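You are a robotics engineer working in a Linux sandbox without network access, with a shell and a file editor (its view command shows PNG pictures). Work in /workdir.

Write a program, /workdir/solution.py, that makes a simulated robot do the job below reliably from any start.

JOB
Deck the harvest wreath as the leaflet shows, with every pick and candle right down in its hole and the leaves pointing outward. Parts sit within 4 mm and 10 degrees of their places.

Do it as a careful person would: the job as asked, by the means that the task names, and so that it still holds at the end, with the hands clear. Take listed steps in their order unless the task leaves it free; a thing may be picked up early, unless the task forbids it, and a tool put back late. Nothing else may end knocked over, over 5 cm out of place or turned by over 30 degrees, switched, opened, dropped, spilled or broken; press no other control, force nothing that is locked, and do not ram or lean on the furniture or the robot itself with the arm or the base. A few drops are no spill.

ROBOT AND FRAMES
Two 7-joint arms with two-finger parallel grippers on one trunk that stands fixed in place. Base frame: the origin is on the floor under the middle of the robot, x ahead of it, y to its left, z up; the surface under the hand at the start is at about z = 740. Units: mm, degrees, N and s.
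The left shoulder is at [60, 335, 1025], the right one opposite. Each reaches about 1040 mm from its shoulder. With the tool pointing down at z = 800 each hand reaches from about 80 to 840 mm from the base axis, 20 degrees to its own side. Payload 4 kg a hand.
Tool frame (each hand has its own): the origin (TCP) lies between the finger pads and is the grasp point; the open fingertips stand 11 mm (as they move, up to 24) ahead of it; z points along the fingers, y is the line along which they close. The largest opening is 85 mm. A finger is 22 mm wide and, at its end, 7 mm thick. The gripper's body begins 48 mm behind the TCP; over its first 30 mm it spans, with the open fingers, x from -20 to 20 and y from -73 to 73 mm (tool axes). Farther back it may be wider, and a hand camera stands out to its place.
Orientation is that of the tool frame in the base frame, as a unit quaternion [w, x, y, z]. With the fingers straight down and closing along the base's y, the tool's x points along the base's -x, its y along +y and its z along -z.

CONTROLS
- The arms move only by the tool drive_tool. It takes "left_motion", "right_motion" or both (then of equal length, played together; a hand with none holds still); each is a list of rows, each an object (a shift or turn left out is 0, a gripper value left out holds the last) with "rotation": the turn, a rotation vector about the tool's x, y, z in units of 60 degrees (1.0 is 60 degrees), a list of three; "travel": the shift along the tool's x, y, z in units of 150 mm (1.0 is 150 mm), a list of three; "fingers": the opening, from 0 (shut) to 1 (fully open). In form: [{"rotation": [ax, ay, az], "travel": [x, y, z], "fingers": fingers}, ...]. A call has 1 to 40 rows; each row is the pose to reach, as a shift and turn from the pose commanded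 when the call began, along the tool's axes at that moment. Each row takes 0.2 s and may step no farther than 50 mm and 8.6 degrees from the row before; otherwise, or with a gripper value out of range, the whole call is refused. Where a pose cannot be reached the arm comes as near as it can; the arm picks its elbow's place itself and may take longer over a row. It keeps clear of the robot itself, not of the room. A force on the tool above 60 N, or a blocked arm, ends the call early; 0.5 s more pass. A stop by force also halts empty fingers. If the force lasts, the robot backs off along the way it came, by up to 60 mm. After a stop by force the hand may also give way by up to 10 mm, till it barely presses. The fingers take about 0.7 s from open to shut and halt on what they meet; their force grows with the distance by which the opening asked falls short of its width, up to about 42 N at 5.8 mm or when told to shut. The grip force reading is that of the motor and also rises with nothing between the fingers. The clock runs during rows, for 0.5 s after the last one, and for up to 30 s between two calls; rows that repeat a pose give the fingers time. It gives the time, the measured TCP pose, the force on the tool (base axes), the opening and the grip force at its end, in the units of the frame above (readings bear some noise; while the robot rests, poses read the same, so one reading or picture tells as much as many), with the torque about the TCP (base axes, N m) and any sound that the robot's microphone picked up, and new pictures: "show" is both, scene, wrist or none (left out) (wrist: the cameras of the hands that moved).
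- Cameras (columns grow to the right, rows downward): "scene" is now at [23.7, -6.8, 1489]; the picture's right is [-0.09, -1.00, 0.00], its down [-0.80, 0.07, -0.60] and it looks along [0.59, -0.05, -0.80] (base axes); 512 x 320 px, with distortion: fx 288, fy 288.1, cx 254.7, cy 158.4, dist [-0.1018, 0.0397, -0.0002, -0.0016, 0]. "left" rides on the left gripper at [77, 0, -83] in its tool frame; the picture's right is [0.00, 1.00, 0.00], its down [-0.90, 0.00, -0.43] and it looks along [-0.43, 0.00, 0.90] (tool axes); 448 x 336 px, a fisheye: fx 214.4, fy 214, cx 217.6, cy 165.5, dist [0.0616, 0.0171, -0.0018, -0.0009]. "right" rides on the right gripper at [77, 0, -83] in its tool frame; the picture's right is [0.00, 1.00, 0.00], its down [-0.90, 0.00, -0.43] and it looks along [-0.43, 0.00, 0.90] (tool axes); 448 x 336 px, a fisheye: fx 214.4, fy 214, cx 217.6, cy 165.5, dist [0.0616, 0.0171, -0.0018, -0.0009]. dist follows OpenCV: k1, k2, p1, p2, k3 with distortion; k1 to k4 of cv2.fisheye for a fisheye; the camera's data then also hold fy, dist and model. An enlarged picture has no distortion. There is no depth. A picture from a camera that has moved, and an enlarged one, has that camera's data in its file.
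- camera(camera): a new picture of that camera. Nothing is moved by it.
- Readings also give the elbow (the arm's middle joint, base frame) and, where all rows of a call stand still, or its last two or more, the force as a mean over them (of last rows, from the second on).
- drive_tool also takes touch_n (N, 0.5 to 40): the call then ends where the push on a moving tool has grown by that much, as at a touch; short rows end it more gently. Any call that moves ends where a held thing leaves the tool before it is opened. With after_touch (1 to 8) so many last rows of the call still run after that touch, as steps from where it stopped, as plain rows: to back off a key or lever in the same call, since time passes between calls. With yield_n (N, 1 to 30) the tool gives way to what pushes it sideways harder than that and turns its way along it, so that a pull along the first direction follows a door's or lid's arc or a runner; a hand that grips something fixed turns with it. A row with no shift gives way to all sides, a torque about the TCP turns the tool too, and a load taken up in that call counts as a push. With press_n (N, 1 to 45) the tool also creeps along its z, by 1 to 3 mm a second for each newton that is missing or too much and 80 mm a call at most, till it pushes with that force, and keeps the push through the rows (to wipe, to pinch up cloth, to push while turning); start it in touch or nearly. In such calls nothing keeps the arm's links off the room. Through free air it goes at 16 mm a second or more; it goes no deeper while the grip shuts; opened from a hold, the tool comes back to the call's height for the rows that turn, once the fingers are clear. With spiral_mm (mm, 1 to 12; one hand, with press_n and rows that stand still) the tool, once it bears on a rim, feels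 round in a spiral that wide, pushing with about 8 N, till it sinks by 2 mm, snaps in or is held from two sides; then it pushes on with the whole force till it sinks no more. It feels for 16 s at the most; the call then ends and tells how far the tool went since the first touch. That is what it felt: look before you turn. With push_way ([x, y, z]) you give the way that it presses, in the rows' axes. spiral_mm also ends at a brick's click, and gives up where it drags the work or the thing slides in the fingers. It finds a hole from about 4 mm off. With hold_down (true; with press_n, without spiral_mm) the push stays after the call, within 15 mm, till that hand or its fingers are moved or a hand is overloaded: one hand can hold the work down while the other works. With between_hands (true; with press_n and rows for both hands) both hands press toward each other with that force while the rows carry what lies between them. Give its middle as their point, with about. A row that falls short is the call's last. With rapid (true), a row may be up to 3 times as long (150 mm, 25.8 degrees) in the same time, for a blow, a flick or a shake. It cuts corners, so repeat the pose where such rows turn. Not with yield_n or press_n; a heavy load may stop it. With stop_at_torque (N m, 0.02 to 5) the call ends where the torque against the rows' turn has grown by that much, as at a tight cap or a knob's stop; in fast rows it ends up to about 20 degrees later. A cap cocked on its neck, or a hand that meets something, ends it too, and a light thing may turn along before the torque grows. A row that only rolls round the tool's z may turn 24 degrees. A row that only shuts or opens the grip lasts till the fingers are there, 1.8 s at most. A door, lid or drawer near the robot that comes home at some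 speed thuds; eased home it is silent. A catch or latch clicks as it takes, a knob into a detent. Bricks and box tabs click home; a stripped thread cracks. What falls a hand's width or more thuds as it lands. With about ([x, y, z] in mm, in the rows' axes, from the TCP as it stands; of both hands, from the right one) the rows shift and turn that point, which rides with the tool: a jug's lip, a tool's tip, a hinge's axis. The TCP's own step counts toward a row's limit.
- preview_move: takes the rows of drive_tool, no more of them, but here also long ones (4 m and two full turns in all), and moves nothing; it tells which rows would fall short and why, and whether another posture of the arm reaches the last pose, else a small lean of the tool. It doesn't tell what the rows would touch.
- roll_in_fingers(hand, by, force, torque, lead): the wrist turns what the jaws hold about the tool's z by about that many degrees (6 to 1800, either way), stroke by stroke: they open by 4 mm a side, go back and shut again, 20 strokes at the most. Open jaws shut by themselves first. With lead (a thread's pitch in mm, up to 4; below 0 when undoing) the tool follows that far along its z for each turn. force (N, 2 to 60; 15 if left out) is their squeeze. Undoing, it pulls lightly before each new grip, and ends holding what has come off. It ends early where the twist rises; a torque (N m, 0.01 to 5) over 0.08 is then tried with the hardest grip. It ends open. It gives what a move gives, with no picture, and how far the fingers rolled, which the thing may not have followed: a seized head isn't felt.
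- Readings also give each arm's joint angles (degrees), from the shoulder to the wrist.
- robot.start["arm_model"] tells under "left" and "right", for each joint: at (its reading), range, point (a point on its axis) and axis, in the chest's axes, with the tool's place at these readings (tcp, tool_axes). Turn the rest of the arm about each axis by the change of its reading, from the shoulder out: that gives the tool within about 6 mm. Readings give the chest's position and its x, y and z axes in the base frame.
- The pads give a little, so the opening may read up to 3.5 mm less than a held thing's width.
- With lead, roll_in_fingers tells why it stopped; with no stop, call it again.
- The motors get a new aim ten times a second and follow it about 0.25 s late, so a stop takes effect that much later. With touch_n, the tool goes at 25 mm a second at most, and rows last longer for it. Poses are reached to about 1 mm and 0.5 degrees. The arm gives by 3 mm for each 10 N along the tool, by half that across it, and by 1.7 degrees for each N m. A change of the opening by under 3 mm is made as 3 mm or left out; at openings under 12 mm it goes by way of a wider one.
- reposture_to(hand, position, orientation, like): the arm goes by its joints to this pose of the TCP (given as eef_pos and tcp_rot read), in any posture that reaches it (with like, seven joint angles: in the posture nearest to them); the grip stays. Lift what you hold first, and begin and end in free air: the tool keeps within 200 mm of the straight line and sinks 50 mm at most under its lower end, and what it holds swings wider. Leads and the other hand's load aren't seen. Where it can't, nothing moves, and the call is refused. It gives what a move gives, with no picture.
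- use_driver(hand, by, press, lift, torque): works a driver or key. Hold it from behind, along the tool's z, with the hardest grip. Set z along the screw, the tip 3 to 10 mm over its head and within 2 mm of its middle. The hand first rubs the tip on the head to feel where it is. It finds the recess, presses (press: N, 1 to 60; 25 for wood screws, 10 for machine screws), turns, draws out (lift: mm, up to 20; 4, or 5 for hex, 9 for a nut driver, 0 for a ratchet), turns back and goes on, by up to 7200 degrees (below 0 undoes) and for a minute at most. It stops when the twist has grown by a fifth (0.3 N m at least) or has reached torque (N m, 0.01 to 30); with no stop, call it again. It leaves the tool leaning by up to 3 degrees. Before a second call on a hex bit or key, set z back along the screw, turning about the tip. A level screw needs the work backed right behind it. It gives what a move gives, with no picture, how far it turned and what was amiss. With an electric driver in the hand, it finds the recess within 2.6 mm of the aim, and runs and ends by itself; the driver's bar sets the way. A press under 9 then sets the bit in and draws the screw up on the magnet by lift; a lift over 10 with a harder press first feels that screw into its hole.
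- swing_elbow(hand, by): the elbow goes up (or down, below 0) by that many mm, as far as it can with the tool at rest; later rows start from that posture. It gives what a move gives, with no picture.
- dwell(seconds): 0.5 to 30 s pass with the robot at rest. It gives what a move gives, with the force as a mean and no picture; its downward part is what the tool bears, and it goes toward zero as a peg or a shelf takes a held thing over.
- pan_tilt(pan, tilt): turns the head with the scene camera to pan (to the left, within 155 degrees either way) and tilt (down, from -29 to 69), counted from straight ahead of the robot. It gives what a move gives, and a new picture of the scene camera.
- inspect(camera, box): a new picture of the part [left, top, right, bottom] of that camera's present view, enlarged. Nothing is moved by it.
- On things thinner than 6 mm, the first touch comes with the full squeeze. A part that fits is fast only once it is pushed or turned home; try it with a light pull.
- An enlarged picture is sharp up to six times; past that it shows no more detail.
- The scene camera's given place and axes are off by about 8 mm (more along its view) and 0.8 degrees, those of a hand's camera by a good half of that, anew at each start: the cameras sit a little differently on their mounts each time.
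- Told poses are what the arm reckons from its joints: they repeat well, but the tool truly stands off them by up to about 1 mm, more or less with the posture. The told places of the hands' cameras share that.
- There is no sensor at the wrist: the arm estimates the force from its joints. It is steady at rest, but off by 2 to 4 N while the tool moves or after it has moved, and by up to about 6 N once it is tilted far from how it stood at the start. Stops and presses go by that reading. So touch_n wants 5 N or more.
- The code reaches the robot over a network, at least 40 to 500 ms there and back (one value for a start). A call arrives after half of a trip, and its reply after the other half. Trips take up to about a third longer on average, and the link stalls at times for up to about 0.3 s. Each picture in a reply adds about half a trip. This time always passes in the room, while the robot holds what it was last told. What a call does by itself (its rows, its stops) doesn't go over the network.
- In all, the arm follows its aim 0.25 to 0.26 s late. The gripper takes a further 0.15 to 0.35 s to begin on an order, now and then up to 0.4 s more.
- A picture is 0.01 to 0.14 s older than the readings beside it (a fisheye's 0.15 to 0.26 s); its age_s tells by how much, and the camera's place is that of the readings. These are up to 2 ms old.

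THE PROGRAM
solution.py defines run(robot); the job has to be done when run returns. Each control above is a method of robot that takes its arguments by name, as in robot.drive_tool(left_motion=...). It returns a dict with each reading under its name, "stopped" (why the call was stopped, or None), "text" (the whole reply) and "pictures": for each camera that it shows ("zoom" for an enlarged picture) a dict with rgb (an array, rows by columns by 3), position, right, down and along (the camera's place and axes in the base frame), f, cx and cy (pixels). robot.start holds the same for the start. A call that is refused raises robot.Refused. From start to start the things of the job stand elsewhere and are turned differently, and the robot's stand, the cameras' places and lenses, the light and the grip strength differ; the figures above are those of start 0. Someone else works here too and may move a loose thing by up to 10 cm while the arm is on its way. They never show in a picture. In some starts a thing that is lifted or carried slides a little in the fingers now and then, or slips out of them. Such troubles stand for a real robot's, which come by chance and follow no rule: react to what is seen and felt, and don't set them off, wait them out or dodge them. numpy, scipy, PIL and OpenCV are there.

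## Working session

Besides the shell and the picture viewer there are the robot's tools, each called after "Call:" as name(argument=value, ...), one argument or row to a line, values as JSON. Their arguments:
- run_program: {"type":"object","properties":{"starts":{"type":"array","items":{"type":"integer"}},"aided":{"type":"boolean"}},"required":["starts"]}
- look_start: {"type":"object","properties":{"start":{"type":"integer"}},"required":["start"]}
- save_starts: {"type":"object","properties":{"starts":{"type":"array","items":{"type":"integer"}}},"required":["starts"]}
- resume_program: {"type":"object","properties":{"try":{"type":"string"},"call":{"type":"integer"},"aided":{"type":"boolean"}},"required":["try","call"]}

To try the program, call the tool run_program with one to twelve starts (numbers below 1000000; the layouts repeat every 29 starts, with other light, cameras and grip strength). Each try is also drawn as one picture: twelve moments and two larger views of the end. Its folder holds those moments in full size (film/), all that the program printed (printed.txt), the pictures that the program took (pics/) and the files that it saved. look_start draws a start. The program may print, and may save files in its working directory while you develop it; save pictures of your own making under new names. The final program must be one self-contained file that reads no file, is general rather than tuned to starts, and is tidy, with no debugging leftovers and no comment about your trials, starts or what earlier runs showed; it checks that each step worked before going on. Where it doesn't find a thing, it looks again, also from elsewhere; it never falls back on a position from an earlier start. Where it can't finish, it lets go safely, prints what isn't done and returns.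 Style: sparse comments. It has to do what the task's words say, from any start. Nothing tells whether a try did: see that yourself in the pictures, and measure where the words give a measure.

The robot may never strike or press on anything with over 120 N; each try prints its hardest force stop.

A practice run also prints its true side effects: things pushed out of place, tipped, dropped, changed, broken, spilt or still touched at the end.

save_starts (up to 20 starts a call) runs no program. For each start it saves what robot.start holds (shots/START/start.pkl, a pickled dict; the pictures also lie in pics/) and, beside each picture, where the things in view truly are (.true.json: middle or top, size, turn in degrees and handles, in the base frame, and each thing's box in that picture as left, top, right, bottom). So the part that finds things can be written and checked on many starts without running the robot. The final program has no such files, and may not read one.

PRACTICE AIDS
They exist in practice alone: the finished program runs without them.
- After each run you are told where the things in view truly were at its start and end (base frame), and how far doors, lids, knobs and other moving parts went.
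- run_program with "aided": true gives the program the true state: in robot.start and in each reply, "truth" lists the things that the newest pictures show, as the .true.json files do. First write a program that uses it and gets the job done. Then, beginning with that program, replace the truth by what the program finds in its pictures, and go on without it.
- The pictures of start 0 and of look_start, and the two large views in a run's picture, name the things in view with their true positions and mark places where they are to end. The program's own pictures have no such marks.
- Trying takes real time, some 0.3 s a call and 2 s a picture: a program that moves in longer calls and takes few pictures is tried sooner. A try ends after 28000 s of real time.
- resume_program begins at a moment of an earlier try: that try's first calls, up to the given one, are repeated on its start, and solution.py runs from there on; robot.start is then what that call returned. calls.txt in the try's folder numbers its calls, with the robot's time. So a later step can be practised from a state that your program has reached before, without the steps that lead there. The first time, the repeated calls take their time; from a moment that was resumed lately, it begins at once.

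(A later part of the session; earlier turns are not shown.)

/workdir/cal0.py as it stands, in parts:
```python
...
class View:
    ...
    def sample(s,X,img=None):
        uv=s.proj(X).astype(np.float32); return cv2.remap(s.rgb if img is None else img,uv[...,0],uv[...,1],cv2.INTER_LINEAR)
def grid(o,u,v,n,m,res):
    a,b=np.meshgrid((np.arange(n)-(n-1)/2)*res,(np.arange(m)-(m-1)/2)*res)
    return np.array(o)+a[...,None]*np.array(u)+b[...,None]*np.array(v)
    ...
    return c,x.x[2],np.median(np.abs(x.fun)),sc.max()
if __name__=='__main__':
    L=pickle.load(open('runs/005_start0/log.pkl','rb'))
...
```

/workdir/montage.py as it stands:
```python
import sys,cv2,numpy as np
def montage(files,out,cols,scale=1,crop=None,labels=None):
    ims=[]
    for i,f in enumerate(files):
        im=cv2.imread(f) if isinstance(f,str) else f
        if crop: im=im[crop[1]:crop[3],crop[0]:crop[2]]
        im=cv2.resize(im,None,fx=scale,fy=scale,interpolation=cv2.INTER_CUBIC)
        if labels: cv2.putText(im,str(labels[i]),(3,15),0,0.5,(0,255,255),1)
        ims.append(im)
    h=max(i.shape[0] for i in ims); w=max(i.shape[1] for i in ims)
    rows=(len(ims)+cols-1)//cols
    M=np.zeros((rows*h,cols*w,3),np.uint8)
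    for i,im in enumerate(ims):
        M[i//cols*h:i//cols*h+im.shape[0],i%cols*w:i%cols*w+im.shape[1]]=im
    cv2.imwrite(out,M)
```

Call:
run_program(
  starts=[0],
)

```text
start 0: the program ran to its end; ended at 212 s after 99 calls; force stops 0; side effects: none; picture: runs/007_start0/film.png
truly, at the start (base frame, mm): vine wreath ring middle [607.0, -6.0, 762.0], turned -90.0 degrees; beeswax candle middle [646.0, 269.0, 792.0], turned -90.0 degrees; red leaf pick middle [486.0, 261.0, 763.0], turned -33.0 degrees; orange pumpkin pick middle [410.0, 132.0, 766.0], turned -136.0 degrees; pine cone pick middle [641.0, 184.0, 783.0], turned -90.0 degrees; beeswax candle middle [711.0, 270.0, 792.0], turned -90.0 degrees; yellow leaf pick middle [571.0, 287.0, 779.0], turned 0.0 degrees; white pumpkin pick middle [571.0, 184.0, 777.0], turned -90.0 degrees; pine cone pick middle [711.0, 185.0, 783.0], turned -90.0 degrees; beeswax candle middle [647.0, -281.0, 792.0], turned -90.0 degrees; red leaf pick middle [422.0, -371.0, 745.0], turned 179.0 degrees; orange pumpkin pick middle [444.0, -218.0, 766.0], turned -117.0 degrees; pine cone pick middle [642.0, -196.0, 783.0], turned -90.0 degrees; beeswax candle middle [712.0, -280.0, 792.0], turned -90.0 degrees; yellow leaf pick middle [501.0, -357.0, 745.0], turned 98.0 degrees; white pumpkin pick middle [553.0, -151.0, 764.0], turned -178.0 degrees
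truly, at the end (base frame, mm): vine wreath ring middle [607.0, -6.0, 762.0], turned -90.0 degrees; beeswax candle middle [679.0, 67.0, 797.0], turned -135.0 degrees; red leaf pick middle [486.0, 261.0, 763.0], turned -32.0 degrees; orange pumpkin pick middle [410.0, 132.0, 766.0], turned -136.0 degrees; pine cone pick middle [572.0, 104.0, 807.0], turned -71.0 degrees; beeswax candle middle [711.0, 270.0, 792.0], turned -90.0 degrees; yellow leaf pick middle [653.0, 106.0, 785.0], turned -22.0 degrees; white pumpkin pick middle [607.0, 96.0, 783.0], turned -89.0 degrees; pine cone pick middle [711.0, 185.0, 783.0], turned -90.0 degrees; beeswax candle middle [647.0, -281.0, 792.0], turned -90.0 degrees; red leaf pick middle [422.0, -371.0, 745.0], turned 179.0 degrees; orange pumpkin pick middle [444.0, -218.0, 766.0], turned -117.0 degrees; pine cone pick middle [642.0, -196.0, 783.0], turned -90.0 degrees; beeswax candle middle [712.0, -280.0, 792.0], turned -90.0 degrees; yellow leaf pick middle [501.0, -357.0, 745.0], turned 98.0 degrees; white pumpkin pick middle [553.0, -151.0, 764.0], turned -178.0 degrees
 95.9, -145.8] None
left t 188.9 at [646.1 269.1 824.8] err [ 0.1  0.1 -0.2] 0.11 F [-0.9, 1.2, -3.0] T [0.1, -0.22, 0.3] op 45.9 0.0 q [38.0, 75.1, 88.1, 73.4, -75.2, 92.5, -144.4] None
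zoom pre [148. 144. 286. 281.] 2.90 times; it has an f, cx and cy of its own
left t 191.7 at [646.1 269.1 825.1] err [0.1 0.1 0.1] 0.16 F [-0.9, 1.3, -2.8] T [0.09, -0.22, 0.29] op 20.7 41.7 q [37.9, 75.1, 88.1, 73.4, -75.2, 92.5, -144.4] None
zoom held [148. 143. 286. 281.] 2.90 times; it has an f, cx and cy of its own
left t 194.1 at [646.2 269.  855.2] err [0.2 0.  0.2] 0.43 F [-0.9, 2.7, -1.9] T [-0.25, -0.13, 0.03] op 20.7 42.2 q [37.6, 72.4, 88.9, 71.3, -72.6, 94.5, -145.9] None
left t 195.8 at [645.5 269.4 949.8] err [-0.5  0.4 -0.2] 0.26 F [-2.5, 3.3, -2.3] T [-0.27, -0.4, 0.09] op 20.7 42.2 q [35.6, 65.3, 92.6, 63.3, -68.8, 103.1, -149.3] None
left t 198.3 at [680.   66.9 949.5] err [ 0.1 -0.6 -0.5] 0.21 F [-0.7, 2.0, -4.2] T [-0.27, -0.14, 0.1] op 20.7 41.6 q [37.6, 67.5, 82.8, 30.7, -72.1, 105.5, -140.7] None
left t 200.3 at [680.2  67.9 854.6] err [ 0.3  0.4 -0.4] 0.12 F [-0.9, 2.8, -1.2] T [-0.25, -0.09, 0.04] op 20.7 41.4 q [42.6, 73.9, 82.5, 43.9, -73.4, 96.3, -133.7] None
left t 203.5 at [679.1  67.1 830.1] err [-0.8 -0.4  3.1] 0.34 F [-3.7, -0.6, 1.7] T [-0.11, 0.05, 0.3] op 20.7 41.5 q [43.2, 76.0, 82.6, 45.8, -75.0, 94.7, -132.6] None
PRESS , -132.5]
left_elbow: [365.9, 56.9, 1121.1]
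right_eef_pos: [449.5, -150.5, 1038.8]
right_tcp_rot: [-0.411, 0.575, -0.574, -0.413]
right_contact_force: [1.1, -1.2, -1.3]
right_mean force: [1.17, -1.12, -1.31]
right_ft_torque: [0.01, -0.23, -0.16]
right_opening: 85.3
right_grasp_force: 0.1
right_joint angles: [-36.4, 34.4, -28.7, 110.9, -57.9, 71.7, -43.3]
right_elbow: [246.0, -474.8, 1374.1]
left joints allow a turn about the tool's z of: [310.0, -40.0]
chest position: [-0.4, -0.1, 1025.0]
chest axes: [[1.0, 0.0, 0.0004], [0.0, 1.0, 0.0001], [-0.0004, -0.0001, 1.0]]
head pan, tilt: [-4.9, 53.4] [679.2, 67.0, 830.0] [-5.3, 0.5, 14.4]
zoom in [152. 141. 286. 275.] 3.02 times; it has an f, cx and cy of its own
left t 208.8 at [679.4  67.4 819.1] err [  0.2   0.4 -10.9] 0.41 F [-2.1, 1.3, -0.6] T [-0.12, -0.09, 0.17] op 33.3 0.1 q [43.5, 76.6, 81.8, 46.2, -74.3, 93.4, -132.7] None
left t 211.2 at [680.8  67.8 950.3] err [0.9 0.3 0.3] 0.03 F [-0.1, 2.0, -2.0] T [-0.15, -0.05, -0.02] op 33.3 0.0 q [37.0, 67.3, 81.6, 29.9, -71.3, 105.5, -141.2] None
zoom end [180. 103. 262. 185.] 3.87 times; it has an f, cx and cy of its own
```

```bash
cd /workdir; python3 - <<'E'
from montage import *
import pickle
L=pickle.load(open('runs/007_start0/log.pkl','rb'))
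def im(r): return list(r['pictures'].values())[0]['rgb'][:,:,::-1].copy()
g=[im(r) for t,r in L if t.startswith('zoom leaf') or t=='zoom inrack']
montage(g,'v/b.png',5,0.85)
g=[im(r) for t,r in L if t in('zoom in','zoom end')]
montage(g,'v/d.png',5,0.8)
for t,r in L:
    if t in('go','press') and r['left_eef_pos'][2]<850 and r['left_eef_pos'][1]<150: print(t,r['t'],r['left_eef_pos'],r['left_opening'],r['left_contact_force'],r['stopped'],[l for l in r['text'].split('\n') if ':' not in l or 'reach' in l])
E
```

```text
go 115.5 [643.0, 81.7, 825.0] 15.0 [-0.8, 2.2, -2.2] None []
go 118.8 [642.8, 81.9, 800.7] 15.0 [-2.5, 2.4, 4.5] None []
press 121.2 [642.9, 81.8, 800.7] 15.0 [-6.4, 3.6, 15.0] None []
go 124.0 [645.7, 81.0, 798.9] 24.8 [0.2, 2.7, 7.0] None []
go 146.8 [608.8, 97.0, 826.1] 37.1 [-1.2, 1.3, -2.2] None []
go 148.8 [608.9, 97.5, 819.5] 37.1 [-1.3, 2.8, -1.3] stopped in row 6 (left hand): the force on the tool changed by as much as was asked; the commanded pose now lies on the row's line, as far along as the tool got []
press 151.3 [608.1, 96.5, 806.7] 37.1 [-2.6, -0.5, -0.1] None []
go 153.7 [609.2, 97.9, 806.7] 48.3 [1.0, 2.7, 0.2] None []
press 178.6 [572.8, 103.8, 840.0] 33.7 [-1.4, 1.1, -1.5] None []
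go 180.6 [572.3, 103.0, 839.4] 45.9 [-0.8, 0.2, -0.8] None ['left hand out of reach, approached as far as the arm can: row 1 (row 1: joint 7 at its end (1 is at the shoulder); short by 1.0 mm and 3.0 degrees)']
go 181.8 [569.4, 102.1, 848.2] 45.9 [-0.6, -0.3, -2.8] None ['left hand out of reach, approached as far as the arm can: row 1 (row 1: joint 7 at its end (1 is at the shoulder); short by 10.0 mm and 1.0 degrees)']
go 203.5 [679.1, 67.1, 830.1] 20.7 [-3.7, -0.6, 1.7] None []
press 206.0 [679.2, 67.0, 830.0] 20.7 [-5.3, 0.5, 14.4] None []
go 208.8 [679.4, 67.4, 819.1] 33.3 [-2.1, 1.3, -0.6] None []
```

View /workdir/v/b.png

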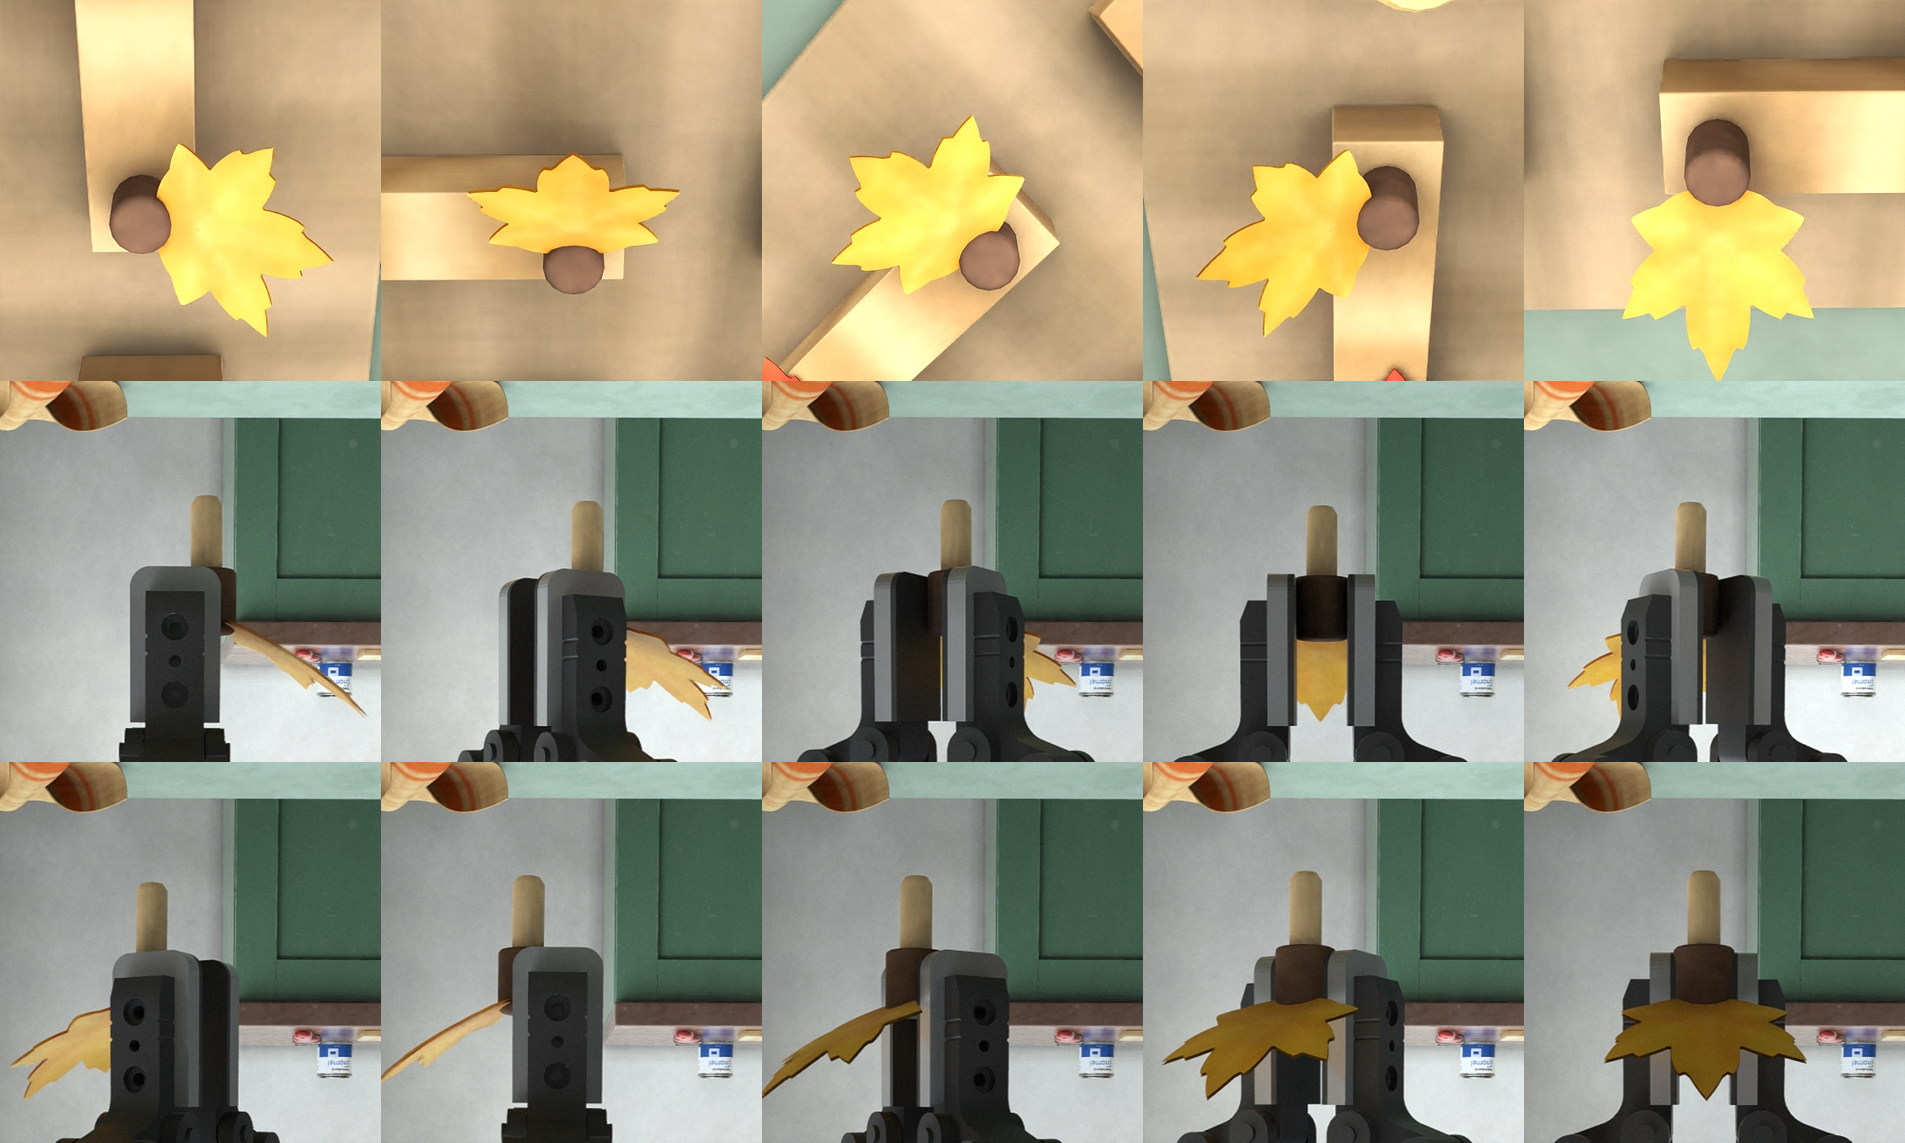

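View /workdir/v/d.png

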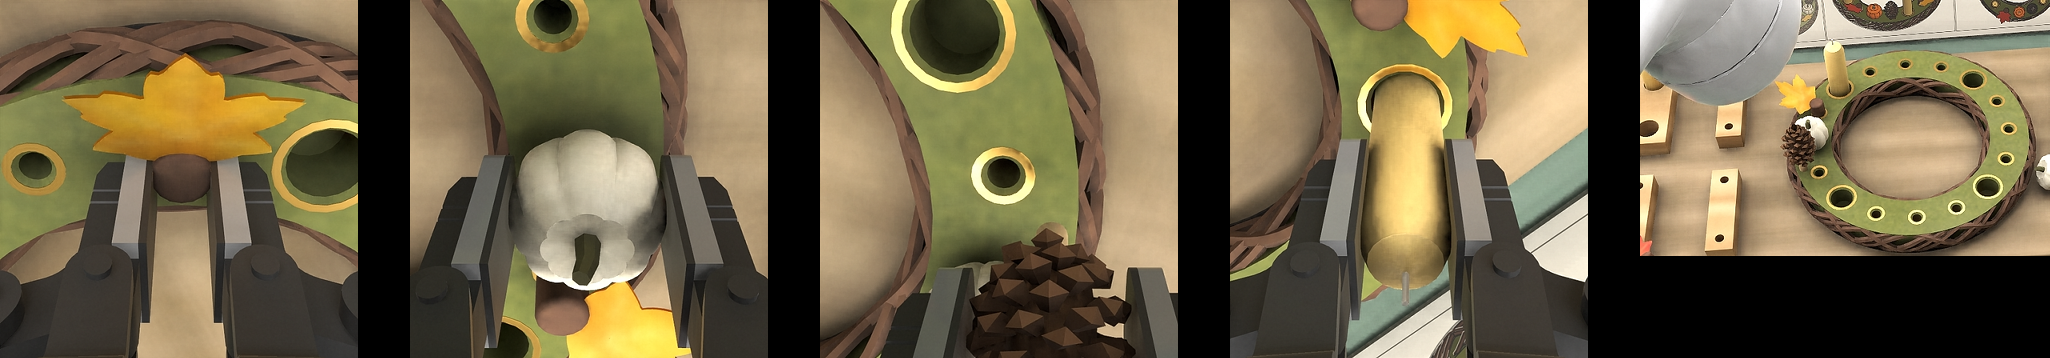

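```bash
cd /workdir
cat > t.py <<'E'
from cal0 import *
from montage import montage
import json
exec(open('t.py.grid').read()) if 0 else None
def gridim(v,o,u,w,n,m,res,step=5,g=.8):
    im=v.sample(grid(o,u,w,n,m,res)); im=np.ascontiguousarray((255*(im/255.)**g).astype(np.uint8)[...,::-1]); ov=im.copy()
    for k in range(-600,601,step):
        x=int(round((n-1)/2+k/res)); y=int(round((m-1)/2+k/res)); c=(0,0,255) if k==0 else (255,255,0) if k%(2*step)==0 else (255,120,0)
        cv2.line(ov,(x,0),(x,m),c); cv2.line(ov,(0,y),(n,y),c)
        if k%(2*step)==0: cv2.putText(im,str(k),(x-8,10),0,.35,(0,0,255)); cv2.putText(im,str(k),(0,y+4),0,.35,(0,0,255))
    return cv2.addWeighted(im,.75,ov,.25,0)
D=pickle.load(open('cal0_keep.pkl','rb'))
if __name__=='__main__':
  L=pickle.load(open('runs/007_start0/log.pkl','rb'))
  Z={t:r for t,r in L}; out=[]
  r=Z['zoom leaf -180']; v=View(r['pictures']['zoom'],'right',D['right']); p,R=r['poses']['left']
  out.append(gridim(v,p+R@[7,0,44],R[:,0],[0,0,-1],800,1200,.11)[:640,250:])
  r=Z['zoom leaf 0']; v=View(r['pictures']['zoom'],'right',D['right']); p,R=r['poses']['left']
  out.append(gridim(v,p+R@[7,0,44],R[:,0],[0,0,-1],800,1200,.11)[:640,250:])
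  IR=[r for t,r in L if t=='zoom inrack']
  for k in(4,0):
    v=View(IR[k]['pictures']['zoom'],'left',D['left']); a=np.radians(35)
    out.append(gridim(v,[571,269.6+7,752.3+32],[1,0,0],[0,np.cos(a),np.sin(a)],600,1000,.1)[360:])
  montage(out,'v/a.png',4)
E
python3 t.py; cp t.py gv.py
```

```text
(no output)
```

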